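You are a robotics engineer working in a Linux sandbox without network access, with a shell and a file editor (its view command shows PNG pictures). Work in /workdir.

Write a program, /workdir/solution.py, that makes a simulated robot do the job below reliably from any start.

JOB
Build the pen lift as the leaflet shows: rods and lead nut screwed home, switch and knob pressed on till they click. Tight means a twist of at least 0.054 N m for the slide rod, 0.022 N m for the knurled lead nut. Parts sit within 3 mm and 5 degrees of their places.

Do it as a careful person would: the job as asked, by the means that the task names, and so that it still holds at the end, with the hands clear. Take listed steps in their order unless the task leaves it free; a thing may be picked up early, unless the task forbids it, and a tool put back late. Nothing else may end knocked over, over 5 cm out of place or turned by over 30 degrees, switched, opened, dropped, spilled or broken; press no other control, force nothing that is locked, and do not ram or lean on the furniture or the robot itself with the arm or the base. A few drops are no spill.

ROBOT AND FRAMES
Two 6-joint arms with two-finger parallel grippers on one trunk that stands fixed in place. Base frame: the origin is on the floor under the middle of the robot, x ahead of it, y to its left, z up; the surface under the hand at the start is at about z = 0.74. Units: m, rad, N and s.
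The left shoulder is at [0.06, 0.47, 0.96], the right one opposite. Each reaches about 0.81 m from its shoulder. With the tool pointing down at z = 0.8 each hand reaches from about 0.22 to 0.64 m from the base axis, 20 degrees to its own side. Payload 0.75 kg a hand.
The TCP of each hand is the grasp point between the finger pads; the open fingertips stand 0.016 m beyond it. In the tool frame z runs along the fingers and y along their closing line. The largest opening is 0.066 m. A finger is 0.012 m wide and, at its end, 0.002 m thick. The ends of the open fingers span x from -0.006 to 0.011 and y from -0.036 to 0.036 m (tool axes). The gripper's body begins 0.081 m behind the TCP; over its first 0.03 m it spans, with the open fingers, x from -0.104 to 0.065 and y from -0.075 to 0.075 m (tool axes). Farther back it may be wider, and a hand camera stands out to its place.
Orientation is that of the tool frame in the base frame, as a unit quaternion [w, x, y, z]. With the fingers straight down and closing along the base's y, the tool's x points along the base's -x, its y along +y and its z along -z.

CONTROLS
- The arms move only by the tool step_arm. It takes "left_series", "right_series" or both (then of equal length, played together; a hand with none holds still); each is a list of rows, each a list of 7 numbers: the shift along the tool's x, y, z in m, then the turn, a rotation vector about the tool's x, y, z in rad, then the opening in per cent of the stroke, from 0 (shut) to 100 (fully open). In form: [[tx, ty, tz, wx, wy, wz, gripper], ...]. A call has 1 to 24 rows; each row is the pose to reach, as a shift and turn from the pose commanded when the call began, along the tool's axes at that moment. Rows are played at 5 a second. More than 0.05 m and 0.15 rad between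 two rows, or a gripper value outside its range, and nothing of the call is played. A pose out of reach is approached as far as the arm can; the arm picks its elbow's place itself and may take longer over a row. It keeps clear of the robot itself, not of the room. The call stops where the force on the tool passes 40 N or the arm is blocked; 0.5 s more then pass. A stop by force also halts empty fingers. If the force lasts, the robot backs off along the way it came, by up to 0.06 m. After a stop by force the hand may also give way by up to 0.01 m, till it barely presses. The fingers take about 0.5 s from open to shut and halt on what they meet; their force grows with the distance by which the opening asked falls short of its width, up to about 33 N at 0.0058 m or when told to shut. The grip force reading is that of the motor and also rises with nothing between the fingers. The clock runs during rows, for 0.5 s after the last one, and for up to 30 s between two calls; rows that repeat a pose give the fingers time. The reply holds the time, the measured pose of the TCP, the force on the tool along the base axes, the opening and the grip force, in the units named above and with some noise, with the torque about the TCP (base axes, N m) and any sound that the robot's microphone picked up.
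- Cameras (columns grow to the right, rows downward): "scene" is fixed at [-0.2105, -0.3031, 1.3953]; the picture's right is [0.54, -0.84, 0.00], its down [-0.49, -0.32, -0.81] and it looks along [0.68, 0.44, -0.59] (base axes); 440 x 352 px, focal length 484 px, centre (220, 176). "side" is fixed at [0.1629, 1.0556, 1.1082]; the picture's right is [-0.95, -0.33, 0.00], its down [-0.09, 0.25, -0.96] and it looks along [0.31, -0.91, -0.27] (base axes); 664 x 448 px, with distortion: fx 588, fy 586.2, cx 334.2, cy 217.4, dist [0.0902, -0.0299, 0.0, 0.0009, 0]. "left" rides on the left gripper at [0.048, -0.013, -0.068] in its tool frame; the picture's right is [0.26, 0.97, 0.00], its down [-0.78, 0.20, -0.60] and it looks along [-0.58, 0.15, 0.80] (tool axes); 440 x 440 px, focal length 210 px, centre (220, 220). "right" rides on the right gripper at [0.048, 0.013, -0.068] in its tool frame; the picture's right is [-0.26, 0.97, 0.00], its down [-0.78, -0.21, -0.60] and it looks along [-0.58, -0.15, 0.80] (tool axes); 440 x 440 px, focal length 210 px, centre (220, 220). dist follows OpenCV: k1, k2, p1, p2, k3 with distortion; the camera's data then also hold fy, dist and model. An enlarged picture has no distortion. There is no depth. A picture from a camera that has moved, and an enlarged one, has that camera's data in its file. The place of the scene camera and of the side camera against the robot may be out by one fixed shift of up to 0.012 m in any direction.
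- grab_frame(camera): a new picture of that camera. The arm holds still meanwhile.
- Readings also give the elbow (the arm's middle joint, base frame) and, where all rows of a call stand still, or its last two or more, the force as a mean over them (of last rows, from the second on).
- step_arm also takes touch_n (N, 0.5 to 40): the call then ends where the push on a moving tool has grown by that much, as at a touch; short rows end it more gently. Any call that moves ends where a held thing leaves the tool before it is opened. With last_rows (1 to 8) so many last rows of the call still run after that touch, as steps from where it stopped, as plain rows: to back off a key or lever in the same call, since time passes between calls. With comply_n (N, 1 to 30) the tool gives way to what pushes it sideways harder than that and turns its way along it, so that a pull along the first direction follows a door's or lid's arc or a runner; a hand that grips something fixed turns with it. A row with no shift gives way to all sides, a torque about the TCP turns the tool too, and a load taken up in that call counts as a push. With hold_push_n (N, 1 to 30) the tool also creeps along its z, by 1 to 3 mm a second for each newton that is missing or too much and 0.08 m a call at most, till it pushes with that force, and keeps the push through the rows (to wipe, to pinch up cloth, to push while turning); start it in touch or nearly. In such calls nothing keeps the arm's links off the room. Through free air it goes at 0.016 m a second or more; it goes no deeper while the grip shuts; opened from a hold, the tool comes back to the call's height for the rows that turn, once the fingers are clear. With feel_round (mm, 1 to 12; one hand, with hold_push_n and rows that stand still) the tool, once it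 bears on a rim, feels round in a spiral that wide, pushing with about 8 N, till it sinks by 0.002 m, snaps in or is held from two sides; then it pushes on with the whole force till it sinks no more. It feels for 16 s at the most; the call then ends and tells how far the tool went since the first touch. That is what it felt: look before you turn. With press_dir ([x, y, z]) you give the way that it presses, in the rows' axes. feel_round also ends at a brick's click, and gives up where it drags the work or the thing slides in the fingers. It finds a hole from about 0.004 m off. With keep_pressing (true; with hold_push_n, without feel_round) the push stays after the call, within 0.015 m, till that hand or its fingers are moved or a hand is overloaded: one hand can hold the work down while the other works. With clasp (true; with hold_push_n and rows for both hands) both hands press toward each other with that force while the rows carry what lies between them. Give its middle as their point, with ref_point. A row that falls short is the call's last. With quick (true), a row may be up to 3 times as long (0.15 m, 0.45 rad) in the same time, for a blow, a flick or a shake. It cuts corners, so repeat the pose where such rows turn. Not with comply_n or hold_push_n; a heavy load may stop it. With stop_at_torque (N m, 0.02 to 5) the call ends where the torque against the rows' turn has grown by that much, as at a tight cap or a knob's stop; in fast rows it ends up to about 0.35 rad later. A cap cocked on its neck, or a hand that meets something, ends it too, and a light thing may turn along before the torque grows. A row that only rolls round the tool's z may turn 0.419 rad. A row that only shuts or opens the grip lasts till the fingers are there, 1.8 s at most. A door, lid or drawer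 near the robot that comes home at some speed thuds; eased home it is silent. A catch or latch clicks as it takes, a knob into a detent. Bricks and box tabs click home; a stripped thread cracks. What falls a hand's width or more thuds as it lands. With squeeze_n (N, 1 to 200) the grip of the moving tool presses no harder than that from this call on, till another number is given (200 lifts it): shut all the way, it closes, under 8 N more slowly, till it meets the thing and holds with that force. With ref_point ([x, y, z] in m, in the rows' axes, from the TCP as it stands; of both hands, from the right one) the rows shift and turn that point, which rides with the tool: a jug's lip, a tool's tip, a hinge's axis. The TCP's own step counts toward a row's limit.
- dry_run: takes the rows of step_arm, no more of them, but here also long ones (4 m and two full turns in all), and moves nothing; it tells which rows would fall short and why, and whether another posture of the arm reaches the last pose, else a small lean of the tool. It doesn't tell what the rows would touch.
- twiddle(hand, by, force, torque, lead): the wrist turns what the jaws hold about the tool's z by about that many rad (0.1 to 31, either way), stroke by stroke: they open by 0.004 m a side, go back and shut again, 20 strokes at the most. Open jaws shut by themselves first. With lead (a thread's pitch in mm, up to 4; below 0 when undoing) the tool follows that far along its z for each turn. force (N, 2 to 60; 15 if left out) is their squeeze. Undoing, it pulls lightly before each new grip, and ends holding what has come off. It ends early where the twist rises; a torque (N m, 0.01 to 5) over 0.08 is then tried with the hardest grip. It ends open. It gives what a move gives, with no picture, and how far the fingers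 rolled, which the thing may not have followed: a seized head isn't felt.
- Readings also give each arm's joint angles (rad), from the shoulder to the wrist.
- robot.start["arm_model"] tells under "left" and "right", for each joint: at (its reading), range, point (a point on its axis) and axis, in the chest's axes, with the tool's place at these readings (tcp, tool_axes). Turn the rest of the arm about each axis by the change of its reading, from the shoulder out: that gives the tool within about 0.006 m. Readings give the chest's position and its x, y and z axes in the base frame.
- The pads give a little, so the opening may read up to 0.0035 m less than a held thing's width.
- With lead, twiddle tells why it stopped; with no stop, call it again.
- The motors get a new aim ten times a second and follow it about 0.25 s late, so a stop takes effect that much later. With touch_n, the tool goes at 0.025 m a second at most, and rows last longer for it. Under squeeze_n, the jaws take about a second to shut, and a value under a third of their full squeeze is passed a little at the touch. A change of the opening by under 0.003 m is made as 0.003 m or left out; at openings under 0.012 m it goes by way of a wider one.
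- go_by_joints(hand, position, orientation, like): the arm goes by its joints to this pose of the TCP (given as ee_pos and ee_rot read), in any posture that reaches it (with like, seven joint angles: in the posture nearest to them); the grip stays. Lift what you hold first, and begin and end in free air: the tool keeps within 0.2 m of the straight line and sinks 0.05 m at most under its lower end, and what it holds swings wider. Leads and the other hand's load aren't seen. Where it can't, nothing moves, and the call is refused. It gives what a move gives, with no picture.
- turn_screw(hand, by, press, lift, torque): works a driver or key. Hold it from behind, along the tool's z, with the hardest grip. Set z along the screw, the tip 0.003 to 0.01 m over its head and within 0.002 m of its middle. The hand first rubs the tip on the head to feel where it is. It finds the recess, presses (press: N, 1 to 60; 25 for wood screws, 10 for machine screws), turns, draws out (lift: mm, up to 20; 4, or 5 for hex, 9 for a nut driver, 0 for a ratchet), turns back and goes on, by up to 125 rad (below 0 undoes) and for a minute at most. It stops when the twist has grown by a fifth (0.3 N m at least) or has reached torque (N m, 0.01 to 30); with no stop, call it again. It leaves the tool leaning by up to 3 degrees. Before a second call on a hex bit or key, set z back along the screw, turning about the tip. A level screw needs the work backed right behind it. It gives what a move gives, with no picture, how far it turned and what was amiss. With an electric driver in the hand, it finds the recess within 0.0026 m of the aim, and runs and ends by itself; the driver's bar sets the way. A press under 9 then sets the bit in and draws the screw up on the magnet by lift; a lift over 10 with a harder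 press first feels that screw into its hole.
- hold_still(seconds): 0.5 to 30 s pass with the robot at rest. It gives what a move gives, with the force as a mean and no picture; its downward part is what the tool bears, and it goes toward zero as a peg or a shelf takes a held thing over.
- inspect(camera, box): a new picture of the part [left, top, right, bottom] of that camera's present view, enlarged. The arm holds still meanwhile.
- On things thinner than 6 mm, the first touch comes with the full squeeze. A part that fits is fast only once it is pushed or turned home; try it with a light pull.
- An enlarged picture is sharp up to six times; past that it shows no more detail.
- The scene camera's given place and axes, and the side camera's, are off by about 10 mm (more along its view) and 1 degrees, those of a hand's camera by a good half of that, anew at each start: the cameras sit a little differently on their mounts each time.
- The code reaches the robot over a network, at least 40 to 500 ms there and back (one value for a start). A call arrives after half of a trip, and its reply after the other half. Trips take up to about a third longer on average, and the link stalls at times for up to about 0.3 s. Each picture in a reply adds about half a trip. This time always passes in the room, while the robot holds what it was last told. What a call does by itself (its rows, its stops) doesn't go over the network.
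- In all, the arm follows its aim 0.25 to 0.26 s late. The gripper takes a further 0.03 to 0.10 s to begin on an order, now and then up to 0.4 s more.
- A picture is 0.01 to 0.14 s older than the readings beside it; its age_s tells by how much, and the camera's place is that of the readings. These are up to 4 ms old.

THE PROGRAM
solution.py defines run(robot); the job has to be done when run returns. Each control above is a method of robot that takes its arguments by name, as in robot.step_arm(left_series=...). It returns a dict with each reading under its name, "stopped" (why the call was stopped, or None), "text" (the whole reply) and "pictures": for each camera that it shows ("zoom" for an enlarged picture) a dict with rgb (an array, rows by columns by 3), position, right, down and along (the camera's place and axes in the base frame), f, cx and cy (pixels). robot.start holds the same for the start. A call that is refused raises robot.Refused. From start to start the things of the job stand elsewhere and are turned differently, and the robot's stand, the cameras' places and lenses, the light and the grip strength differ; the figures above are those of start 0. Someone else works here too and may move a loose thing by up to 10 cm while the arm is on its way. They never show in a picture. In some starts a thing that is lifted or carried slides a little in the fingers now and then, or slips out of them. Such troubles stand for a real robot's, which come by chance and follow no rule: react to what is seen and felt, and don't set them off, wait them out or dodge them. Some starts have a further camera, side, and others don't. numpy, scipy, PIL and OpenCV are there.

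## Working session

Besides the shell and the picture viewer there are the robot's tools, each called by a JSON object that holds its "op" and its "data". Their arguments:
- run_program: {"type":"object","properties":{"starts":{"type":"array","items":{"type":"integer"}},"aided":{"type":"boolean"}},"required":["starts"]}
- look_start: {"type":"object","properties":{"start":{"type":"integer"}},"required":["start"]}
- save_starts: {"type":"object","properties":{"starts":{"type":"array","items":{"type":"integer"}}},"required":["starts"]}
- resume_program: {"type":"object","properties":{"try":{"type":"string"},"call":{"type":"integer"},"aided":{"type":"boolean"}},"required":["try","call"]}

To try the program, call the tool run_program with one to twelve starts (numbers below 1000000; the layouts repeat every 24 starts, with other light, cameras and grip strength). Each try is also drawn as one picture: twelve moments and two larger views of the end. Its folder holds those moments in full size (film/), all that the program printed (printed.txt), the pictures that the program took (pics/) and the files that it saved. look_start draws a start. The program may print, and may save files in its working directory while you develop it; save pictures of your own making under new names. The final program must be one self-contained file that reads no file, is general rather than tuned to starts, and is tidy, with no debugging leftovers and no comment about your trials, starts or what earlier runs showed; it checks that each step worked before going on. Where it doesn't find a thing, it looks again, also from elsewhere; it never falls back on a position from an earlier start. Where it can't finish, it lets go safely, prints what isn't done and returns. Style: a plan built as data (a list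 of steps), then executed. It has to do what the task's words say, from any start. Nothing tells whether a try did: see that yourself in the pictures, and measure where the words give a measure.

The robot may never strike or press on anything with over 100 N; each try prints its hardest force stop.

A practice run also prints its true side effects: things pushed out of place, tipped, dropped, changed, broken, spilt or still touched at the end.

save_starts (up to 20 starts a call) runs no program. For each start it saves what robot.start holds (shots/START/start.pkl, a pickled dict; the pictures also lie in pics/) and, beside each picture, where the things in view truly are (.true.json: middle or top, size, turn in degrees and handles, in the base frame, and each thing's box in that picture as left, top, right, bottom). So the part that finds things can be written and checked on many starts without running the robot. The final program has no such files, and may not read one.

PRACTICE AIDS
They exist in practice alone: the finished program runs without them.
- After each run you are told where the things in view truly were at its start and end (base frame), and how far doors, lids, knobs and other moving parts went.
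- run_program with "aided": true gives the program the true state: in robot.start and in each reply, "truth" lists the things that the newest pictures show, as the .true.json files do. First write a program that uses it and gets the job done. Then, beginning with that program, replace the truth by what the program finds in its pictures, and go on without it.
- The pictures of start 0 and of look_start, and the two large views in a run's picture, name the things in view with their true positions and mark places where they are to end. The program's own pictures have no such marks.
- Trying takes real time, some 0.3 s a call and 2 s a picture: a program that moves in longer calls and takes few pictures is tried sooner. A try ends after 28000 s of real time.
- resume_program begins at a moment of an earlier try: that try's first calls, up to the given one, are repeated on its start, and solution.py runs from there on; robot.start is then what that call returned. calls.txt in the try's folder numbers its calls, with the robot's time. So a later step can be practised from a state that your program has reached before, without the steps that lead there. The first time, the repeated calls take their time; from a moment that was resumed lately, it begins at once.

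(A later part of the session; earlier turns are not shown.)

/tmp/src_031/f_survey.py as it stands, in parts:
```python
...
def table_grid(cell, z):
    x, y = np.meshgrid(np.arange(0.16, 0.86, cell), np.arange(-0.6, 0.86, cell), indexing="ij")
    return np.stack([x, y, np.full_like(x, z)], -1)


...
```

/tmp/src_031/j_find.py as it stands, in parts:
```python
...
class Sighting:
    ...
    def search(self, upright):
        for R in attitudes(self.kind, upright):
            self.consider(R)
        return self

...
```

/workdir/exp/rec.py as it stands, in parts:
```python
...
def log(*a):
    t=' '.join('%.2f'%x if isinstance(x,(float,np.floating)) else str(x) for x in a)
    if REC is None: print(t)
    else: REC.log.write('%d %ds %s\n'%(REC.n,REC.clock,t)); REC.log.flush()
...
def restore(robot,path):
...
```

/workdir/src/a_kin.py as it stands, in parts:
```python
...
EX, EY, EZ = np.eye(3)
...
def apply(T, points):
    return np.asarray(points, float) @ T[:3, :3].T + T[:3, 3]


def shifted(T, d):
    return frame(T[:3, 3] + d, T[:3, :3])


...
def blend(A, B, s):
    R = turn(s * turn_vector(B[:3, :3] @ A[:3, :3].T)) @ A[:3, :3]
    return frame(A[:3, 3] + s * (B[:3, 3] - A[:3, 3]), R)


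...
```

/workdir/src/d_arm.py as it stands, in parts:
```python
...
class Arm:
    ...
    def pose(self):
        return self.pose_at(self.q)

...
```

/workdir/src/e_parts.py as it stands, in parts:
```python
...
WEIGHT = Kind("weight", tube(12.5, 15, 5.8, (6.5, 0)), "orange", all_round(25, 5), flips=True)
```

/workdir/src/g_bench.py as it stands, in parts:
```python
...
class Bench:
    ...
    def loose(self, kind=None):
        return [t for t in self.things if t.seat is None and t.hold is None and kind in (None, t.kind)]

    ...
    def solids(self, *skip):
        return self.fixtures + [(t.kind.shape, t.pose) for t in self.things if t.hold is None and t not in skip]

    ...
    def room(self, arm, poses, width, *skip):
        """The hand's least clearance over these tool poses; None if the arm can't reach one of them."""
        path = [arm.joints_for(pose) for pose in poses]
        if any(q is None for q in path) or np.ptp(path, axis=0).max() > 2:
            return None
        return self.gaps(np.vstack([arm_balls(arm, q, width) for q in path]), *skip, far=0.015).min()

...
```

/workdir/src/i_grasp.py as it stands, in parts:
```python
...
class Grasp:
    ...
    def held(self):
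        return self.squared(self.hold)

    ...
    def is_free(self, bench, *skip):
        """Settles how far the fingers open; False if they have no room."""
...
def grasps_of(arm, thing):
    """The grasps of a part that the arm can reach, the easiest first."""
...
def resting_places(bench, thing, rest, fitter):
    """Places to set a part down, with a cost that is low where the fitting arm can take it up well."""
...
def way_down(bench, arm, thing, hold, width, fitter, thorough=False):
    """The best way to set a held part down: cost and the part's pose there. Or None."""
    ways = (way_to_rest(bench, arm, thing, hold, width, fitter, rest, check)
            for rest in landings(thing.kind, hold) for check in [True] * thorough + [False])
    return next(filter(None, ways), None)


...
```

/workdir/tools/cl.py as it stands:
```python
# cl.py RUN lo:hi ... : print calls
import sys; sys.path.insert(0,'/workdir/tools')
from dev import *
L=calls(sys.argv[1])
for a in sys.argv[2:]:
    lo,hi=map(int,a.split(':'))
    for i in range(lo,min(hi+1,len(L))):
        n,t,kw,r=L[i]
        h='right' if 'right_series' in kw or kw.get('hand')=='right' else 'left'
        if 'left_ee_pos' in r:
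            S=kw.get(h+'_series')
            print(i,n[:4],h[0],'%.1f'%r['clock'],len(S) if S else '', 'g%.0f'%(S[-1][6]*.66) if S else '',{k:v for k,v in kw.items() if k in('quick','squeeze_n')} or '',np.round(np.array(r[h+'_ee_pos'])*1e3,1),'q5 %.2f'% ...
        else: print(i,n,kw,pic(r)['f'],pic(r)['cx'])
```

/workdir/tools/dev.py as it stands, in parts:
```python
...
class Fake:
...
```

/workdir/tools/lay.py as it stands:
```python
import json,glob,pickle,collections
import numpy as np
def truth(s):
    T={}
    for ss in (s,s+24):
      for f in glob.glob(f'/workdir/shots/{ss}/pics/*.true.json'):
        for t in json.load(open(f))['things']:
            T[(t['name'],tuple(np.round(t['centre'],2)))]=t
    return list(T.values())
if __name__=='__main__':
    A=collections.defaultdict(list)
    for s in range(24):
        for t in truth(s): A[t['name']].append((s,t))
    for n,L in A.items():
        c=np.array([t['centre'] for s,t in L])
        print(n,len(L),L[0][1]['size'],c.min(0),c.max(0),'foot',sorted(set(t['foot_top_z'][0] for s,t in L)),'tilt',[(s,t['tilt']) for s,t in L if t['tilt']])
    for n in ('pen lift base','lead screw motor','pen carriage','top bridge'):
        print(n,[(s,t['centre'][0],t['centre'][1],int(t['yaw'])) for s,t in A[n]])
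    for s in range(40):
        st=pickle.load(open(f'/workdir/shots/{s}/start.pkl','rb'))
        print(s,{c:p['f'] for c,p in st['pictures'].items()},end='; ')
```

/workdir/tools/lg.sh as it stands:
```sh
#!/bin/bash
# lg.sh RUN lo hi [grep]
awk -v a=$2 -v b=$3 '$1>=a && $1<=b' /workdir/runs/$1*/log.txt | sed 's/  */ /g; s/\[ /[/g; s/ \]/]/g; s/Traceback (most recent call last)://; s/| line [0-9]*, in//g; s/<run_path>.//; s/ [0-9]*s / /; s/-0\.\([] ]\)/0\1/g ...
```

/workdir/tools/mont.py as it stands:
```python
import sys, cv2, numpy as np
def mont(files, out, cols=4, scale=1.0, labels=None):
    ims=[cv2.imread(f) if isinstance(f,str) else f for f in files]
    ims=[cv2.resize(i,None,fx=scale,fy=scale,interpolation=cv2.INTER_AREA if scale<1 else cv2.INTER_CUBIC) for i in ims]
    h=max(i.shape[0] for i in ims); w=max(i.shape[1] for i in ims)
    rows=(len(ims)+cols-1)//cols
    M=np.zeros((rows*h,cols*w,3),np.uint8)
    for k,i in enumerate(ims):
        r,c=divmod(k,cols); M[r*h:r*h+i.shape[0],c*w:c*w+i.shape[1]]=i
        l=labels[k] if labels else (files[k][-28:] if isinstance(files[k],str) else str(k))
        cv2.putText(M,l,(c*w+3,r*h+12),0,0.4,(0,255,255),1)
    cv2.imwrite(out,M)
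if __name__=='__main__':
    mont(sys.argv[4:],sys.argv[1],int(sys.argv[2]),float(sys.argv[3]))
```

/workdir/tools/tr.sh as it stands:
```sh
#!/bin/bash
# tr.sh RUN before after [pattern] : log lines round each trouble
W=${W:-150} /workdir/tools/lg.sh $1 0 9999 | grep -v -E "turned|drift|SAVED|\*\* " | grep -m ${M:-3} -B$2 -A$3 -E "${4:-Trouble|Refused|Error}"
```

```bash
cd /workdir; grep -E "pick base|front sup|pick motor" runs/032_start117/log.txt | head -26 | cut -c1-100; grep -h "press from" runs/032*/log.txt | awk '{print $5}' | tr '\n' ' '; grep -E "placed|down" runs/032_start117/log.txt | tail -22| cut -c1-120
```

```text
140 230s == pick base left cost 1.46 lean 37.00 tilt 0.00
159 271s front sup 0.57 n 503 [11.7  2.9  0.3] [-0. -0.  2.]
159 271s == pick motor left cost 1.59 lean 30.00 tilt 0.00
213 345s front sup 0.61 n 503 [0.9 0.1 0.1] [-0.  -0.  -0.2]
213 345s == pick motor left cost 0.01 lean 0.00 tilt 0.00
240 395s front sup 0.62 n 409 [-0.   0.1  0.1] [-0. -0. -0.]
329 566s front sup 0.62 n 759 [0.2 0.3 0.2] [-0.  -0.  -0.1]
416 733s front sup 0.59 n 796 [-1.3 -0.3  0.3] [-0.   0.   0.7]
439 779s front sup 0.60 n 946 [-0.2  1.2  0.6] [-0.  -0.   0.2]
464 827s front sup 0.59 n 915 [-0.3 -0.6  0.4] [-0.   0.  -0.2]
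493 876s front sup 0.58 n 696 [0.2 0.5 0.4] [-0.  0. -0.]
520 920s front sup 0.67 n 1052 [ 0.  -0.2  0.5] [-0.  -0.   0.4]
563 1011s front sup 0.61 n 1041 [-0.  -0.5  0.4] [-0.  -0.  -0.3]
688 1266s front sup 0.54 n 1138 [ 9.2 -0.6 -0. ] [-0.  -0.   9.6]
715 1314s front sup 0.59 n 1334 [0.1 0.7 0.5] [-0. -0. -0.]
763 1410s front sup 0.59 n 1431 [-0.  -0.3  0.7] [-0.  -0.   0.1]
809 1512s front sup 0.58 n 1389 [ 0.1 -0.2  0.7] [-0.   0.  -0.1]
851 1598s front sup 0.58 n 1240 [0.3 0.3 0.3] [-0.   0.   0.1]
895 1692s front sup 0.61 n 1445 [ 0.2 -0.   0.3] [-0.  0. -0.]
943 1795s front sup 0.61 n 1355 [ 0.4 -0.2  0.2] [-0.  0.  0.]
966 1840s front sup 0.54 n 1651 [-0.   0.7  0.5] [-0.  -0.  -0.4]
1017 1944s front sup 0.52 n 1756 [-0.3 -0.1  0.5] [-0.  0. -0.]
1.24 0.54 2.06 2.74 0.48 2.41 1.07 1.72 -0.07 1.60 -0.25 2.36 0.91 1.45 575 1033s put down 7.25 [280.  -80.  738.7]
689 1266s placed lead nut sup 0.66 n 150 [0.  0.3 2. ] [ 0.   0.5 -0. ]
716 1314s placed switch sup 0.76 n 126 [ 0.2 -0.2  0.1] [-0.1 -0.1 -0.1]
728 1339s put down 6.85 [270.  -80.  738.7]
758 1401s down [-0.7 -0.2 -0.8]
764 1410s placed bumper sup 0.73 n 105 [ 0.8  0.4 -1.1] [ 0.  -0.3  0. ]
775 1433s put down 6.96 [270.  -80.  738.7]
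803 1499s down [-1.2 -0.4 -0.8]
810 1512s placed bumper sup 0.73 n 102 [ 0.9 -0.3 -0.5] [ 0.2 -0.2  0. ]
822 1540s put down 9.44 [ 280.  -100.   738.7]
846 1589s down [-0.9  0.3  0.6]
852 1598s placed bridge sup 0.89 n 254 [ 0.  -0.   0.1] [ 0.  -0.1 -0.6]
861 1619s put down 7.21 [280.  -80.  738.7]
890 1685s down [-0.4  0.9 -2.3]
896 1692s placed red bearing sup 0.57 n 103 [ 1.1 -0.  -0.9] [-1.2  1.7 -0.2]
906 1716s put down 6.83 [270.  -80.  738.7]
944 1795s placed knob sup 0.65 n 235 [-1.5  0.   0.4] [ 0.3 -0.5  0. ]
960 1827s down [-0.5  1.4 -0.6]
967 1840s placed pen sup 0.66 n 126 [ 0.5  0.  -0.5] [ 0.3 -0.3  0. ]
980 1867s put down 6.96 [270.  -80.  738.7]
1012 1937s down [-1.2  0.4 -0.7]
1018 1944s placed weight sup 0.64 n 130 [-1.3  0.4 -2.8] [ 0.5 -1.1  0.1]
```

```bash
cd /workdir; ls runs/032_start117/film | head -20; python3 - <<'E'
import glob,cv2,numpy as np
fs=sorted(glob.glob('/workdir/runs/032_start117/dbg/*front.jpg'))
print([f[-14:] for f in fs[-12:]])
cv2.imwrite('/workdir/view/m.png',np.hstack([cv2.imread(f)[::-1,::-1] for f in (fs[-10],fs[-9],fs[-1])]))
E
```

```text
00_0s.png
01_50s.png
02_113s.png
03_222s.png
04_310s.png
05_480s.png
06_661s.png
07_954s.png
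08_1124s.png
09_1395s.png
10_1632s.png
11_1954s.png
['0493_front.jpg', '0520_front.jpg', '0563_front.jpg', '0688_front.jpg', '0715_front.jpg', '0763_front.jpg', '0809_front.jpg', '0851_front.jpg', '0895_front.jpg', '0943_front.jpg', '0966_front.jpg', '1017_front.jpg']
```

View /workdir/view/m.png

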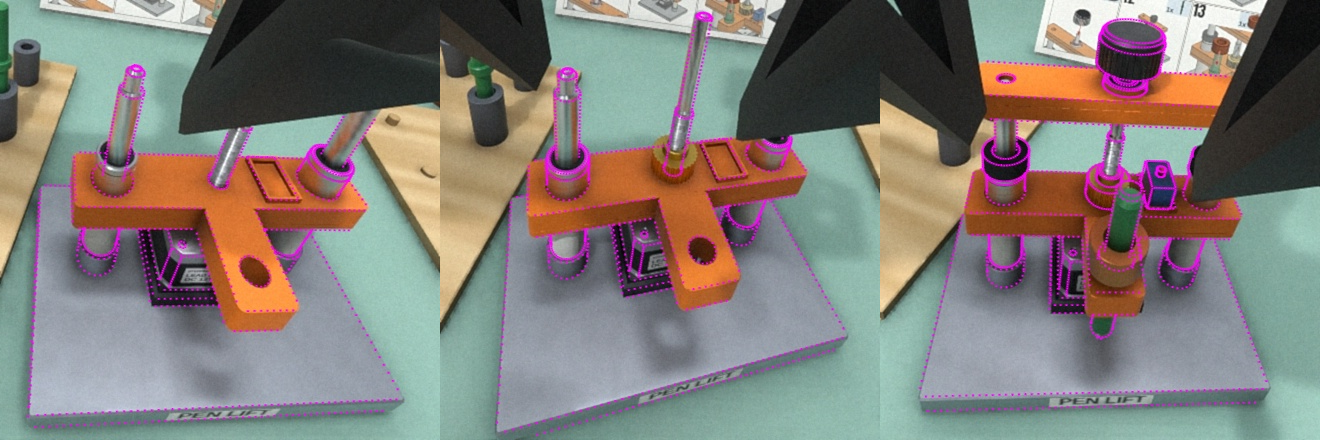

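```bash
cd /workdir; tools/lg.sh 032_start117 575 690 | grep -v Traceback | cut -c1-110 | head -60; python3 tools/cl.py 032_start117 596:612 | cut -c1-150
```

```text
575 held lead nut sup 0.62 n 146 [-1.2 0 -0.4] [-0.6 -0.5 0]
575 put down 7.25 [280 -80 738.7]
578 held lead nut sup 0.62 n 146 [0 0 0] [0 0 0]
581 == pick lead nut left cost 1.68 lean 0.00 tilt 0.00
586 hover lead nut sup 0.49 n 184 [0.7 0.9 1] [-0.9 -0.4 0]
588 miss left 0 [0.8 -1.3 2.8]
591 miss left 3 [0.7 -1.5 4.1]
592 gripped [0.7 -1.5 4.1] 20.40 32.80
594 held lead nut sup 0.59 n 135 [-0.3 0 -1.8] [0.2 -0.5 0]
596 held lead nut sup 0.54 n 140 [0 0 0] [0 0 0]
597 mouth lead nut sup 0.52 n 58 [0.2 1.4 0] [0 0 0]
600 over entry [-0.1 0.1 1.3]
601 entered 88.00 [-0.3 0.7 -3.8]
603 entered 38.00 [0.3 -1 1.6]
604 wiggled [-0.3 0.3 -3.2]
606 entered 7.50 [-0.2 -0.7 0.7]
608 turned 0.86 [0.9 1.1 7.3] 0.13 0.09
610 drift lead nut sup 0.50 n 137 [0.1 -0.6 1.1] [-0.3 -0.3 0]
615 turned 1.78 [1.4 -0.5 7.1] 0.03 0.04
617 drift lead nut sup 0.51 n 132 [-0.8 0.2 0.9] [-0.2 -0.4 0]
622 turned 2.70 [1.2 0.9 6] 0.06 0.00
624 drift lead nut sup 0.56 n 135 [0.4 -0.5 1.3] [-0.4 -0.3 0]
628 turned 3.62 [0.8 0.2 4.4] 0.11 0.06
630 drift lead nut sup 0.58 n 139 [0.1 0.2 1.8] [-0.3 -0.2 0]
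634 turned 4.55 [0.9 0.8 3.1] 0.12 0.05
636 drift lead nut sup 0.45 n 137 [-0.3 0.5 1.2] [-0.8 -0.1 0]
640 turned 5.47 [0.5 0.1 1.8] 0.09 0.03
642 drift lead nut sup 0.55 n 138 [0 -0.4 1.9] [-0.4 0.2 0]
646 turned 5.80 [0.3 -0.9 1.5] 0.06 0.00
649 turned 5.85 [0.7 0.8 1.7] -0.02 -0.03
652 turned 5.91 [-0.4 -1 1.6] -0.01 -0.02
655 turned 5.96 [-0.9 -1.1 1.7] 0.00 0.01
658 turned 6.02 [-1.3 -0.5 2.6] 0.05 0.04
661 turned 6.07 [-0.9 -0.2 3.1] 0.04 0.00
664 turned 6.13 [-0.7 -0.7 3.1] 0.12 0.10
667 turned 6.18 [-0.9 -0.3 3.3] 0.18 -0.04
670 turned 6.24 [-0.2 0.7 2.1] 0.16 -0.01
673 turned 6.29 [1.5 1.3 2.3] 0.11 0.06
676 turned 6.35 [0.4 0.8 2.7] 0.17 0.09
678 drift lead nut sup 0.41 n 139 [6.9 -0.3 1.9] [0 0.2 0]
683 turned 6.40 [2 0.5 1.3] 0.09 0.08
688 front sup 0.54 n 1138 [9.2 -0.6 0] [0 0 9.6]
689 placed lead nut sup 0.66 n 150 [0 0.3 2] [0 0.5 0]
689 SAVED 9 at call 689 cpu 109 mem 324
689 == pick switch left cost 0.01 lean 0.00 tilt 0.00
596 inspect {'camera': 'left', 'box': [180, 145, 270, 235]} 1027.2 195.6
597 inspect {'camera': 'left', 'box': [195, 59, 286, 150]} 1015.9 120.9
598 step l 1084.4 6 g0  [358.2  57.2 930.9] q5 2.42 w 20.4 33.2 [-10.3, 15.0, -3.8] 0.0 
599 step l 1085.8 4 g0  [358.6  57.5 931. ] q5 2.42 w 20.4 32.7 [4.5, -6.3, 2.8] 0.02 
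600 step l 1087.2 4 g0  [359.3  58.  928.9] q5 2.42 w 20.4 33.3 [6.1, -9.6, 2.6] 0.06 
601 step l 1089.4 8 g0  [359.   58.6 921.4] q5 2.42 w 20.4 33.1 [0.3, -3.0, 4.5] 0.03 
602 step l 1092.0 10 g0  [360.2  57.3 881.9] q5 2.41 w 20.4 32.7 [1.9, -2.4, 5.1] -0.07 
603 step l 1094.7 10 g0  [360.1  57.  876.7] q5 2.42 w 20.4 32.9 [-3.6, 5.0, 9.0] -0.1 
604 step l 1099.9 23 g0  [359.6  58.  871.9] q5 2.42 w 20.4 32.5 [13.3, -17.1, -2.6] 0.0 
605 step l 1101.9 7 g0  [360.1  56.9 850.3] q5 2.42 w 20.4 32.9 [1.0, -2.1, 4.6] -0.04 
606 step l 1104.4 9 g0  [360.1  57.2 845.2] q5 2.42 w 20.4 33.2 [1.4, -4.7, 11.3] -0.08 
607 step l 1108.8 19 g0 {'quick': True} [356.4  55.9 844.5] q5 -2.91 w 20.4 33.1 [-4.6, 4.1, -2.1] 0.13 
608 step l 1110.3 3 g27 {'squeeze_n': 200} [357.5  57.2 844.4] q5 -2.91 w 27.2 0.0 [-2.5, 3.0, 0.2] 0.09 
609 step l 1115.0 20 g27 {'quick': True} [358.8  57.1 845.3] q5 2.89 w 27.2 0.0 [13.3, -16.0, -3.1] 0.0 
610 inspect {'camera': 'left', 'box': [181, 145, 269, 233]} 1050.6 195.0
611 step l 1116.6 4 g27  [359.   57.7 845.4] q5 2.89 w 27.2 0.1 [-4.1, 6.8, -3.0] 0.04 
612 step l 1118.0 4 g27  [359.4  55.7 845.3] q5 2.89 w 27.2 0.1 [-10.4, 13.6, 0.8] 0.02 
```

```bash
cd /workdir; tools/lg.sh 032_start117 140 213 | grep -v Traceback | cut -c1-110 | head -24; python3 tools/cl.py 032_start117 147:153 166:174 204:210 585:593 675:681| cut -c1-130
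```

```text
140 == pick base left cost 1.46 lean 37.00 tilt 0.00
144 hover base sup 0.64 n 330 [-0.7 1.2 0.4] [-0.1 0.3 0.1]
150 gripped [-0.5 -0.1 -0.4] 50.70 32.80
159 front sup 0.57 n 503 [11.7 2.9 0.3] [0 0 2]
159 SAVED 0 at call 159 cpu 75 mem 324
159 == pick motor left cost 1.59 lean 30.00 tilt 0.00
162 hover motor sup 0.59 n 329 [0.2 -0.2 -0.5] [-0.2 -0.1 0.3]
165 miss left 1 [1.7 0 2.3]
167 gripped [-0.5 -0.5 0.6] 7.10 33.40
169 held motor sup 0.62 n 317 [2 0.1 -1.3] [0 -3.1 0.5]
170 ** step_arm {'stopped': 'stopped in row 4 (left hand): the force on the tool passed its limit at 40 N (the
170   attempt  fit_part  line_up  travel  move  follow  play | Trouble: the left arm was stopped: stopped in r
174 ** step_arm {'stopped': 'stopped in row 3 (left hand): the force on the tool passed its limit at 40 N (the
174   attempt  fit_part  line_up  travel  move  follow  play | Trouble: the left arm was stopped: stopped in r
178 ** step_arm {'stopped': 'stopped in row 3 (left hand): the force on the tool passed its limit at 40 N (the
178   attempt  fit_part  line_up  travel  move  follow  play | Trouble: the left arm was stopped: stopped in r
181 put down 3.36 [580 350 738.7]
182 ** step_arm {'stopped': 'stopped in row 3 (left hand): the force on the tool passed its limit at 40 N (the
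182   attempt  recover  put_down  travel  move  follow  play | Trouble: the left arm was stopped: stopped in r
186 ** step_arm {'stopped': 'stopped in row 3 (left hand): the force on the tool passed its limit at 40 N (the
186   attempt  fit_part  line_up  travel  move  follow  play | Trouble: the left arm was stopped: stopped in r
190 ** step_arm {'stopped': 'stopped in row 3 (left hand): the force on the tool passed its limit at 40 N (the
190   attempt  fit_part  line_up  travel  move  follow  play | Trouble: the left arm was stopped: stopped in r
193 put down 3.36 [580 350 738.7]
147 step l 245.2 5 g66  [487.6  29.3 778.5] q5 -1.36 w 65.6 0.1 [-0.5, 1.2, 5.7] -0.2 
148 step l 246.7 4 g66  [487.6  29.5 778.8] q5 -1.36 w 65.6 0.0 [7.1, -5.7, -7.3] 0.09 
149 step l 248.1 4 g66  [487.1  29.9 778.7] q5 -1.37 w 65.6 0.0 [15.9, -10.8, -7.9] -0.25 
150 step l 249.5 3 g0  [486.2  29.6 779. ] q5 -1.37 w 50.7 32.8 [8.6, -8.0, -4.5] 0.2 
151 step l 251.1 5 g0  [485.7  30.1 779.1] q5 -1.36 w 50.7 32.9 [18.4, -16.3, -10.2] 0.09 
152 step l 256.5 24 g0  [408.8  55.3 779.2] q5 -1.66 w 50.7 32.6 [19.5, -10.0, -10.1] 0.0 
153 step l 259.5 12 g0  [369.9  62.7 779.2] q5 -1.85 w 50.7 33.1 [18.8, -9.9, -10.0] -0.23 
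166 step l 283.9 4 g24  [585.9  37.1 837.9] q5 -0.08 w 23.5 0.0 [-22.6, 16.3, 0.8] 0.04 
167 step l 285.3 3 g0  [585.9  36.9 838. ] q5 -0.08 w 7.1 33.4 [-20.8, 15.1, 1.4] 0.05 
168 step l 287.7 9 g0  [583.4  39.8 850.4] q5 -0.07 w 7.1 33.3 [10.4, -7.4, -14.3] 0.01 
169 inspect {'camera': 'left', 'box': [97, 0, 374, 277]} 333.8 195.4
170 step l 289.4 23 g0  [578.   43.5 842.9] q5 -0.07 w 7.1 33.2 [-3.2, 3.2, -2.0] -0.04 stopped in row 4 (left hand): the force on
171 inspect {'camera': 'scene', 'box': [214, 86, 290, 161]} 1798.2 69.8
172 go_b l 290.4    [577.3  43.8 841.4] q5 -0.07 w 7.1 32.9 [14.8, -11.2, -2.1] -0.03 
173 step l 293.6 13 g0  [574.4  44.2 889.2] q5 -0.07 w 7.1 32.7 [-8.5, 6.5, -7.2] -0.05 
174 step l 295.0 22 g0  [567.8  49.5 872.7] q5 -0.07 w 7.1 33.0 [-17.4, 14.9, -5.2] 0.02 stopped in row 3 (left hand): the force o
204 go_b l 327.5    [542.8 117.6 898. ] q5 0.01 w 7.1 33.2 [0.1, -0.3, -2.9] 0.04 
205 step l 328.9 4 g0  [542.5 118.  901.1] q5 0.01 w 7.1 33.3 [-17.7, 12.2, -8.6] 0.04 
206 step l 331.9 10 g0  [581.6 356.9 856.1] q5 0.40 w 7.1 33.0 [17.4, -5.2, -7.6] 0.09 
207 inspect {'camera': 'left', 'box': [100, 5, 371, 276]} 341.1 194.8
208 step l 334.6 9 g0  [580.6 356.5 830.8] q5 0.59 w 7.1 32.7 [-2.4, 2.4, 1.6] -0.04 
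209 step l 336.6 3 g19 {'squeeze_n': 200} [580.8 356.8 830.9] q5 0.60 w 19.4 0.0 [-1.4, 0.6, 0.5] 0.06 
210 step l 340.4 16 g19  [580.6 354.3 922.8] q5 0.47 w 19.4 0.1 [2.1, 0.1, -8.4] -0.08 
585 step l 1066.2 6 g38  [282.8 -74.4 797.7] q5 2.72 w 37.7 0.0 [-10.7, 24.3, 2.8] -0.03 
586 inspect {'camera': 'left', 'box': [181, 112, 267, 198]} 1075.0 199.5
587 step l 1068.0 5 g38  [283.  -74.7 778.2] q5 2.71 w 37.7 0.1 [0.0, -2.6, 4.8] 0.0 
588 step l 1069.6 5 g38  [283.1 -74.  760.3] q5 2.72 w 37.7 0.1 [0.8, -2.3, 3.3] -0.01 
589 step l 1071.0 4 g38  [284.1 -76.3 764.7] q5 2.72 w 37.7 0.1 [-11.7, 25.4, 2.9] -0.03 
590 step l 1072.5 4 g38  [284.4 -75.  764.5] q5 2.72 w 37.7 0.2 [12.4, -29.4, -6.9] 0.0 
591 step l 1073.9 4 g38  [283.2 -73.7 759. ] q5 2.72 w 37.7 0.1 [-7.7, 16.8, 2.1] -0.05 
592 step l 1075.3 3 g0  [283.1 -73.9 759.9] q5 2.72 w 20.4 32.8 [-9.9, 23.8, 2.2] -0.01 
593 step l 1077.7 9 g0  [283.9 -74.2 794.3] q5 2.72 w 20.4 32.5 [4.4, -7.8, -6.4] -0.02 
675 step l 1241.2 5 g0 {'quick': True} [355.8  55.  839.7] q5 -2.66 w 20.7 12.8 [5.6, -8.9, 1.0] 0.17 
676 step l 1242.7 3 g27 {'squeeze_n': 200} [356.1  55.4 839.8] q5 -2.66 w 27.9 0.0 [-1.5, 0.5, -2.3] 0.09 
677 step l 1247.3 19 g27 {'quick': True} [361.1  57.7 840.5] q5 2.89 w 27.9 0.7 [8.1, -8.0, -4.8] -0.05 
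678 inspect {'camera': 'left', 'box': [189, 146, 275, 232]} 1075.0 158.6
679 step l 1249.0 4 g27  [364.5  56.2 839.3] q5 2.88 w 27.9 0.0 [-11.8, 14.3, 0.9] 0.09 
680 step l 1250.4 4 g27  [364.7  56.  838.3] q5 2.88 w 27.9 0.1 [3.6, -5.3, 8.1] -0.01 
681 step l 1252.2 3 g0 {'squeeze_n': 15} [365.7  57.  838.5] q5 2.88 w 20.7 12.5 [-1.9, 3.8, 6.3] 0.0 
```

```bash
cd /workdir; cat > tools/miss.py <<'E'
import glob,re,sys,numpy as np
for key in ('gripped','over entry'):
    M=np.array([[float(x) for x in re.search(r'\[(.*?)\]',l).group(1).split()] for a in sys.argv[1:] for f in glob.glob(f'/workdir/runs/{a}*/log.txt') for l in open(f) if f' {key} ' in l])
    h=np.hypot(M[:,0],M[:,1]); print(key,len(M),'xy',np.percentile(h,[50,90,99,100]).round(1),'z',np.percentile(M[:,2],[0,1,5,50,95,99,100]).round(1),(np.abs(M[:,2])>1.8).sum())
E
python3 tools/miss.py 030 031 032; grep -h "Trouble" runs/03[12]*/log.txt | sed 's/.*Trouble: //' | cut -c1-60 | sort | uniq -c | sort -rn; tools/tr.sh 032_start122 3 3 "no room" | cut -c1-160 | head -30; grep -h "drift lead" runs/03*/log.txt | sed 's/.*n [0-9]* \[//; s/\].*//' | awk '{d=sqrt($1*$1+$2*$2); if (d>1.8) print d}' | tr '\n' ' '; grep -h "front sup" runs/03[12]*/log.txt | sed 's/.*n [0-9]* \[//; s/\].*//' | awk '{d=sqrt($1*$1+$2*$2); if (d>2.5) print d}' | tr '\n' ' '
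```

```text
gripped 450 xy [0.5 0.8 1.6 2.1] z [-4.1 -2.2 -1.4  0.   1.1  1.5  4.1] 11
over entry 317 xy [0.4 0.6 1.  1.5] z [-2.9 -1.7 -0.9  0.1  0.9  1.3  1.6] 2
     15 there is no room to take the bridge
      7 the left arm was stopped: stopped in row 3 (left hand): the 
      6 the left arm was stopped: stopped in row 4 (left hand): the 
      3 there is no room to take the weight
      2 the switch is not in its place
      2 the lead nut is not where it was
      1 the thread of the slide rod has not caught
      1 the switch is not where it was
      1 the slide rod has slipped out of the fingers
      1 the right arm was stopped: stopped in row 9 (right hand): th
      1 the left arm was stopped: stopped in row 6 (left hand): the 
      1 the left arm was stopped: stopped in row 5 (left hand): the 
968 down [0.4 1 -0.3]
974 front sup 0.60 n 1630 [0.2 0.6 0.4] [0 0 0.3]
975 placed pen sup 0.71 n 128 [-0.3 0 -0.3] [0.3 0.1 0]
975   attempt  fit_part  choose | Trouble: there is no room to take the weight
995 found weight 1.15;
1002 found weight 1.16;
1002   attempt  fit_part  choose | Trouble: there is no room to take the weight
1019 found weight 1.15;
1026 found weight 1.14;
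1026   attempt  fit_part  choose | Trouble: there is no room to take the weight
1043 found weight 1.10;
1050 found weight 1.15;
1050 == pick weight right cost 0.98 lean 10.00 tilt 0.00
6.90652 5.53173 3.14006 2.54558 8.01124 3.08058 7.15122 4.29535 8.35284 12.054 9.21954 3.35261 6.84471 
```

```bash
cd /workdir; grep -h "put down" runs/032_start122/log.txt | cut -d' ' -f5- | tr '\n' ';' | sed 's/  */ /g'; cat > /tmp/t.py <<'E'
exec(open('/workdir/tools/dev.py').read())
ims=[]
for r in ('122','117'):
    B=restore(Fake(None),f'/workdir/runs/032_start{r}/state_16.pkl'); b=B.bench
    t=b.loose(WEIGHT)[0]
    G=[g for g in grasps_of(B.right,t) if g.is_free(b)]; print(len(G), len(grasps_of(B.left,t)))
    seen=set()
    for g in G:
        k=round(float(g.held[0,2]),2)
        if k in seen: continue
        seen.add(k); w=way_down(b,B.right,t,g.held,g.width,B.left); print(k,round(g.cost,2),w and (round(w[0],2),w[1][:3,3]),end='; ')
    P=resting_places(b,t,np.eye(4),B.left)
    im=np.zeros((500,700,3),np.uint8); px=lambda p:(int(450-p[1]*700),int(600-p[0]*700))
    grid=table_grid(b.CELL,0)
    for p in grid[b.bare][::1]: cv2.circle(im,px(p),2,(50,70,50),-1)
    for s,p in b.solids()+b.planned:
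        for q in apply(p,s.skin): cv2.circle(im,px(q),1,(200,200,200),-1)
    for c,p in P: cv2.circle(im,px(p),2,(0,int(max(255-25*c,0)),int(min(25*c,255))),-1)
    ims.append(im)
cv2.imwrite('/workdir/view/m.png',np.hstack(ims))
E
python3 /tmp/t.py | sed 's/np.float64//g; s/array//g'
```

```text
4.88 [320. 180. 740.7];5.09 [310. 30. 740.7];5.10 [310. 30. 740.7];4.94 [310. 30. 740.7];4.99 [310. 30. 740.7];3.66 [430. 590. 740.7];4.86 [310. 30. 740.7];5.22 [310. 30. 740.7];4.99 [310. 30. 740.7];0 39
134 0
0.0 1.22 ((7.65), ([ 0.29, -0.08,  0.74])); -0.17 0.35 ((6.61), ([ 0.26, -0.04,  0.74])); 0.17 0.97 ((6.71), ([ 0.26, -0.06,  0.74])); -0.34 0.7 ((6.66), ([ 0.26, -0.04,  0.74])); 0.34 1.89 ((6.66), ([ 0.26, -0.04,  0.74])); -0.5 2.14 ((6.71), ([ 0.26, -0.04,  0.74])); 0.5 2.17 ((6.71), ([ 0.26, -0.04,  0.74])); -0.6 2.56 ((6.74), ([ 0.26, -0.04,  0.74])); 0.6 2.56 ((6.74), ([ 0.26, -0.04,  0.74])); 0.68 3.12 ((9.04), ([ 0.27, -0.1 ,  0.74])); -0.68 2.86 ((6.77), ([ 0.26, -0.04,  0.74])); -0.73 3.28 ((6.79), ([ 0.26, -0.04,  0.74])); -0.78 3.73 ((7.25), ([ 0.27, -0.08,  0.74])); 
```

View /workdir/view/m.png

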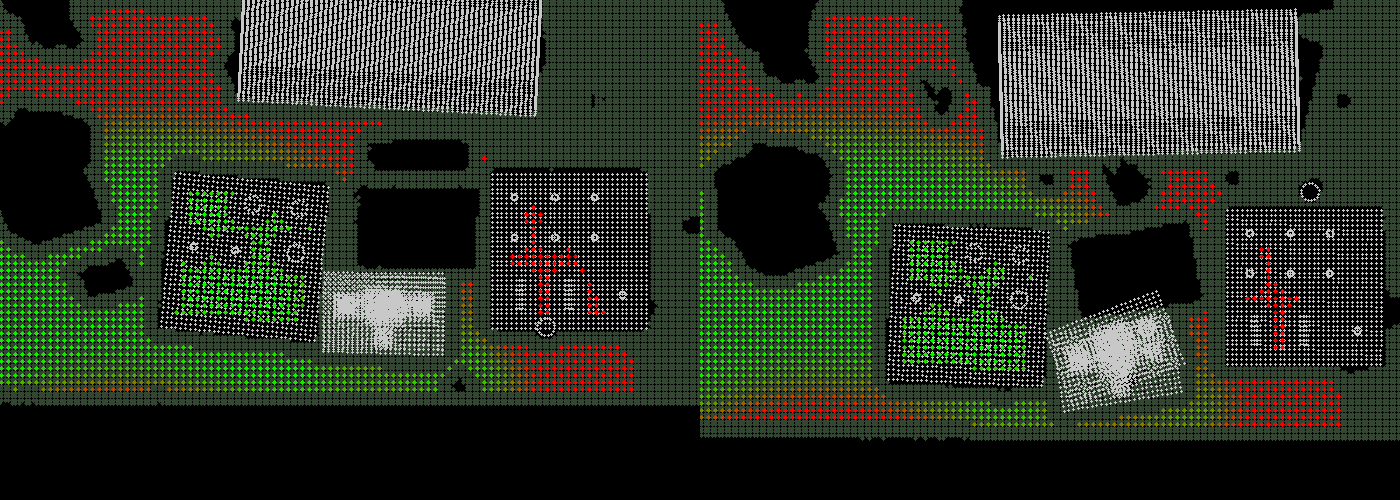

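```bash
cd /workdir; cat > /tmp/t.py <<'E'
exec(open('/workdir/tools/dev.py').read())
np.set_printoptions(precision=4)
B=restore(Fake(None),f'/workdir/runs/032_start122/state_16.pkl'); b=B.bench
t=b.loose(WEIGHT)[0]; print(t.pose[:3,3],t.pose[2,:3],b.level)
for g in grasps_of(B.right,t)[:3]:
    way=[blend(g.pose,g.hover,s) for s in (0,.25,.6,1)]
    print([b.room(B.right,[p],g.width+.016) for p in way],[b.room(B.right,[shifted(g.pose,EZ*.005)],w,t) for w in (g.width,g.width+.016)])
E
python3 /tmp/t.py; tools/lg.sh 032_start122 1050 1062
```

```text
[ 0.3896 -0.1376  0.7448] [0. 0. 1.] 0.7406986034025739
[np.float64(0.0001501869324532848), np.float64(0.008062344224333919), np.float64(0.013638232817768142), np.float64(0.015)] [np.float64(0.0051501869324534), np.float64(0.0051501869324534)]
[np.float64(0.00015018693245339582), np.float64(0.008062344224333946), np.float64(0.013638232817768109), np.float64(0.015)] [np.float64(0.005150186932453178), np.float64(0.005150186932453178)]
[np.float64(0.0001501869324532848), np.float64(0.008062344224333839), np.float64(0.013638232817768063), np.float64(0.015)] [np.float64(0.005150186932453178), np.float64(0.005150186932453178)]
1050 found weight 1.15;
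1050 == pick weight right cost 0.98 lean 10.00 tilt 0.00
1052 hover weight sup 0.34 n 143 [3.3 -1.1 -0.3] [0.1 0 0]
1059 gripped [-0.2 -0.4 -1.8] 23.80 32.70
1061 held weight sup 0.61 n 106 [-2.4 -0.3 -4.3] [-0.5 -1.6 -0.1]
1061 put down 4.99 [310 30 740.7]
```

```bash
cd /workdir; for r in 116 110 122; do echo == $r; tools/tr.sh 032_start$r 6 5 "left the tool|slipped" | cut -c1-130 | head -14; done
```

```text
== 116
== 110
== 122
156 down [-0.2 -0.6 1.2]
162 front sup 0.69 n 402 [0.5 0.1 0.1] [0 0 -0.4]
163 placed motor sup 0.73 n 383 [1 -0.8 0.6] [0.2 -0.3 -0.2]
163 == pick slide rod left cost 0.01 lean 0.00 tilt 0.00
167 hover slide rod sup 0.77 n 141 [-0.1 0 0.9] [-0.9 -0.4 0]
172 gripped [0.5 -0.1 1.1] 8.80 32.90
173   attempt  fit_part  pick  check_hold  sees_hold | Trouble: the slide rod has slipped out of the fingers
191 found slide rod 0.69;
195 found slide rod 0.66;
195 == pick slide rod left cost 0.01 lean 0.00 tilt 0.00
197 hover slide rod sup 0.80 n 141 [-0.4 0.3 0.8] [0.5 0.2 0]
201 gripped [0 0.6 0.9] 8.80 33.10
```

```bash
cd /workdir; for r in 116 110; do echo == $r; grep -B5 -A8 -m1 "left the tool" runs/032_start$r/log.txt | grep -v Traceb| cut -c1-130; done; python3 tools/cl.py 032_start122 172:174; grep -h "held carriage" runs/03[12]*/log.txt | cut -d' ' -f5- | grep -v "\[ *-*0\. *-*0\. *-*0\.\]" | tr '\n' ';' | sed 's/  */ /g'
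```

```text
== 116
375 735s SAVED 5 at call 375 cpu 93 mem 319
375 735s == pick carriage left cost 0.47 lean 15.10 tilt 5.20
378 743s hover carriage sup 0.84 n 261 [ 0.1 -0.2  0.6] [-0.2  0.3 -0.1]
381 748s gripped [ 0.4 -0.2 -0.4] 29.00 28.80
383 751s held carriage sup 0.81 n 209 [ 0.2  0.  -0.3] [ 0.2  0.2 -0.3]
384 754s    ** step_arm {'stopped': 'stopped in row 5 (left hand): the held thing left the tool; the commanded pose is now the mea
400 776s found carriage 1.23;
404 787s found carriage 1.23;
404 787s == pick carriage left cost 0.39 lean 10.00 tilt 0.00
406 792s hover carriage sup 0.85 n 259 [0.  0.3 0.4] [-0.  -0.3  0.1]
409 797s gripped [ 0.  0. -0.] 29.00 29.40
411 799s held carriage sup 0.83 n 215 [-1.   0.   0.3] [ 0.6 -0.2 -0.3]
413 805s held carriage sup 0.81 n 215 [ 0. -0.  0.] [-0.  0. -0.]
== 110
480 993s == pick lead nut right cost 0.01 lean 0.00 tilt 0.00
484 1004s hover lead nut sup 0.55 n 184 [-0.4  0.3  0.1] [ 0.5 -0.2 -0. ]
490 1015s gripped [ 1.1 -0.3 -1.1] 20.40 33.10
492 1018s held lead nut sup 0.52 n 146 [-1.7 -0.2  0.4] [ 0.4  0.7 -0. ]
492 1018s put down 3.69 [310.  -10.  739.8]
493 1022s    ** step_arm {'stopped': 'stopped in row 9 (right hand): the held thing left the tool; the commanded pose is now the m
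517 1058s found lead nut 1.03;
524 1075s found lead nut 1.03;
524 1075s == pick lead nut right cost 0.01 lean 0.00 tilt 0.00
526 1080s hover lead nut sup 0.52 n 173 [-0.4 -0.5  0.8] [ 0.8 -0.6 -0.1]
530 1087s gripped [-0.2 -0.1 -1. ] 20.40 33.00
532 1090s held lead nut sup 0.52 n 147 [-0.8 -0.   0. ] [-0.1  0.5 -0. ]
532 1090s put down 3.59 [310.  -10.  739.8]
172 step l 312.6 3 g0  [560.1 218.8 858.5] q5 2.01 w 8.8 32.9 [-23.5, 9.6, 1.0] 0.05 
173 step l 315.4 11 g0  [560.4 218.5 914.8] q5 2.00 w 5.6 32.8 [-3.1, 1.1, -8.8] 0.04 
174 inspect {'camera': 'scene', 'box': [61, 105, 165, 209]} 1507.0 582.2
sup 0.79 n 219 [-0.7 -0. 0. ] [ 0.9 -0.1 -0.4];sup 0.80 n 218 [-0.6 -0.1 -0.3] [0.8 0.1 0.1];sup 0.84 n 251 [ 0.5 0. -0.7] [ 0.2 -0. -0.6];sup 0.79 n 218 [-0.5 -0. 0.3] [ 0.8 -0.2 -0.6];sup 0.81 n 251 [ 0.4 -0.2 0. ] [ 1. 0. -0.];sup 0.80 n 248 [-0.4 -0. 0.2] [ 0.5 -0. -0.3];sup 0.76 n 249 [ 1.1 -0. -0.3] [0.6 0.1 0.3];sup 0.79 n 248 [ 0.3 -0. 0.1] [ 0.7 -0.1 -0.4];sup 0.81 n 209 [-1.1 -0. 0.1] [ 0.3 0. -0.1];sup 0.80 n 216 [-0.5 -0. 0.2] [ 0.7 0.1 -0.4];sup 0.78 n 231 [-1.3 -0.1 -0.3] [ 1. -0.4 -0.4];sup 0.72 n 242 [-0.7 -0.1 -0.3] [ 1. 0.1 -0.4];sup 0.81 n 209 [ 0.2 0. -0.3] [ 0.2 0.2 -0.3];sup 0.83 n 215 [-1. 0. 0.3] [ 0.6 -0.2 -0.3];sup 0.81 n 219 [ 0.5 -0.1 0.1] [ 0.9 -0.1 -0.2];sup 0.78 n 252 [-0.4 0. 0.2] [ 0.6 -0. -0.5];sup 0.83 n 249 [ 1.2 -0.1 0.2] [ 0.8 0.1 -1.1];sup 0.84 n 250 [ 0.5 -0. 0.2] [-0.3 2.5 0.3];
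```

```bash
cd /workdir; sed -n 1,140p src/b_fit.py
```

```text
# ---------------------------------------------------------------- pictures and model fitting

class View:
    """A picture with its lens, the camera's pose and the pixels that the fingers leave free."""

    def __init__(self, picture, pose, free=None):
        self.rgb = np.ascontiguousarray(picture["rgb"])
        self.f = float(picture["f"])
        self.centre = np.array([picture["cx"], picture["cy"]]) - 0.5
        self.size = np.array(self.rgb.shape[1::-1])
        self.pose = pose
        self.free = np.ones(self.rgb.shape[:2], bool) if free is None else free

    @property
    @lru_cache(maxsize=6)
    def smooth(self):
        return cv2.GaussianBlur(self.rgb.astype(np.float32), (0, 0), 0.7)

    def seen_from(self, pose):
        """The same picture, with the camera's pose given in another frame."""
        other = object.__new__(View)
        other.__dict__.update(self.__dict__, pose=pose)
        return other

    def towards(self, point, cell, half):
        """The view cut out round a point and turned to face it, with pixels as wide as `cell` there."""
        eye = self.pose[:3, 3]
        lens = {"f": norm(point - eye) / cell, "cx": half + 0.5, "cy": half + 0.5}
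        pose = frame(eye, swing(self.pose[:3, 2], point - eye) @ self.pose[:3, :3])
        pixels = np.indices((2 * half + 1,) * 2).T
        uv = self.project(eye + np.dstack([(pixels - half) / lens["f"], np.ones(pixels.shape[:2])]) @ pose[:3, :3].T)
        shrink = cell * self.f / self.depth(point)
        image = self.rgb if shrink < 1.5 else cv2.GaussianBlur(self.rgb, (0, 0), shrink / 3)
        return View({"rgb": self.sample(uv, image), **lens}, pose, self.shows(uv, 1))

    def project(self, points):
        c = apply(inv(self.pose), points)
        return c[..., :2] / np.maximum(c[..., 2:], 1e-3) * self.f + self.centre

    def depth(self, point):
        return (point - self.pose[:3, 3]) @ self.pose[:3, 2]

    def ray(self, uv):
        xy = (np.asarray(uv, float) - self.centre) / self.f
        return np.concatenate([xy, np.ones_like(xy[..., :1])], -1) @ self.pose[:3, :3].T

    def on_level(self, uv, z):
        d = self.ray(uv)
        return self.pose[:3, 3] + d * (z - self.pose[2, 3]) / np.minimum(d[..., 2:], -1e-3)

    def shows(self, uv, border=3):
        inside = np.all((uv > border) & (uv < self.size - 1 - border), axis=-1)
        ij = np.clip(np.round(uv), 0, self.size - 1).astype(int)
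        return inside & self.free[ij[..., 1], ij[..., 0]]

    def sample(self, uv, image=None):
        grid = uv.reshape(len(uv), -1, 2).astype(np.float32)
        image = self.smooth if image is None else image
        values = cv2.remap(image, grid, None, cv2.INTER_LINEAR, borderMode=cv2.BORDER_REPLICATE)
        return values.reshape(*uv.shape[:-1], -1)

    def edges_across(self, uv, normals, reach):
        """Offsets and strengths (0 to 1) of the colour edges along each normal."""
        steps = np.arange(-reach - 2, reach + 3.0)
        line = uv[:, None] + steps[:, None] * normals[:, None]
        sideways = np.array([-2.0, 0.0, 2.0])[:, None] * (normals[:, ::-1] * [1, -1])[:, None]
        colour = self.sample(line[:, :, None] + sideways[:, None]).mean(2)
        g = np.linalg.norm(colour[:, 2:] - colour[:, :-2], axis=2) / 2
        a, b, c = g[:, :-2], g[:, 1:-1], g[:, 2:]
        peak = (b > a) & (b >= c) & self.shows(line[:, 2:-2], 1)
        offsets = steps[2:-2] + np.where(peak, (a - c) / np.minimum(2 * (a - 2 * b + c), -1e-6), 0)
        floor = 3.0 + 0.03 * colour[:, 2:-2].mean(2)
        return offsets, peak * b ** 2 / (b ** 2 + floor ** 2)


class Shape:
    """The edges of a part and the solids that hide them; built in mm, kept in m."""

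    def __init__(self, step=2.0, bore=0.0):
        self.step, self.bore = step, bore * MM
        self.points, self.tangents = np.zeros((0, 3)), np.zeros((0, 3))
        self.flank = np.zeros(0)
        self.drums, self.blocks = np.zeros((0, 5)), np.zeros((0, 6))

    def _add(self, points, tangents, flank=0.0):
        self.points = np.vstack([self.points, points * MM])
        self.tangents = np.vstack([self.tangents, np.broadcast_to(tangents, points.shape)])
        self.flank = np.r_[self.flank, np.full(len(points), flank * MM)]
        return self

    def line(self, a, b, flank=0.0):
        a, b = np.array(a, float), np.array(b, float)
        n = max(1, int(norm(b - a) / self.step + 0.3719))
        return self._add(a + ((np.arange(n) + 0.5) / n)[:, None] * (b - a), unit(b - a), flank)

    def ring(self, r, z, at=(0, 0), least=20):
        a = np.linspace(0, 2 * np.pi, max(least, int(2 * np.pi * r / self.step)), endpoint=False)
        return self._add(np.c_[at[0] + r * np.cos(a), at[1] + r * np.sin(a), z + 0 * a],
                         np.c_[-np.sin(a), np.cos(a), 0 * a])

    def drum(self, r, z0, z1, at=(0, 0), rims=(0, 1)):
        self.drums = np.vstack([self.drums, np.array([*at, r, z0, z1]) * MM])
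        for i in rims:
            self.ring(r, (z0, z1)[i], at)
        return self.line([*at, z0], [*at, z1], r).line([*at, z0], [*at, z1], -r)

    def oblong(self, x0, x1, y0, y1, z, corner=0.0):
        for y in (y0, y1):
            self.line([x0 + corner, y, z], [x1 - corner, y, z])
        for x in (x0, x1):
            self.line([x, y0 + corner, z], [x, y1 - corner, z])
        return self

    def solid(self, x0, x1, y0, y1, z0, z1):
        self.blocks = np.vstack([self.blocks, np.array([x0, y0, z0, x1, y1, z1]) * MM])
        return self

    def block(self, x0, x1, y0, y1, z0, z1, corner=0.0):
        self.oblong(x0, x1, y0, y1, z0, corner).oblong(x0, x1, y0, y1, z1, corner)
        return self.solid(x0, x1, y0, y1, z0, z1)

    def near(self, point, radius):
        """The same solids, with only the edges near a point."""
        other, keep = Shape(), np.linalg.norm(self.points - point, axis=1) < radius
        other.points, other.tangents, other.flank = self.points[keep], self.tangents[keep], self.flank[keep]
        other.drums, other.blocks = self.drums, self.blocks
        return other

    def join(self, other, offset):
        """Adds another shape, shifted by `offset`."""
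        x, y, z = offset
        self.points, self.tangents = np.vstack([self.points, other.points + offset]), np.vstack([self.tangents, other.tangents])
        self.flank = np.r_[self.flank, other.flank]
        self.drums = np.vstack([self.drums, other.drums + [x, y, 0, z, z]])
        self.blocks = np.vstack([self.blocks, other.blocks + [x, y, z, x, y, z]])

    def outline_from(self, eye):
        """Edge points as seen from `eye`: those on a drum's axis move out to its flanks."""
```

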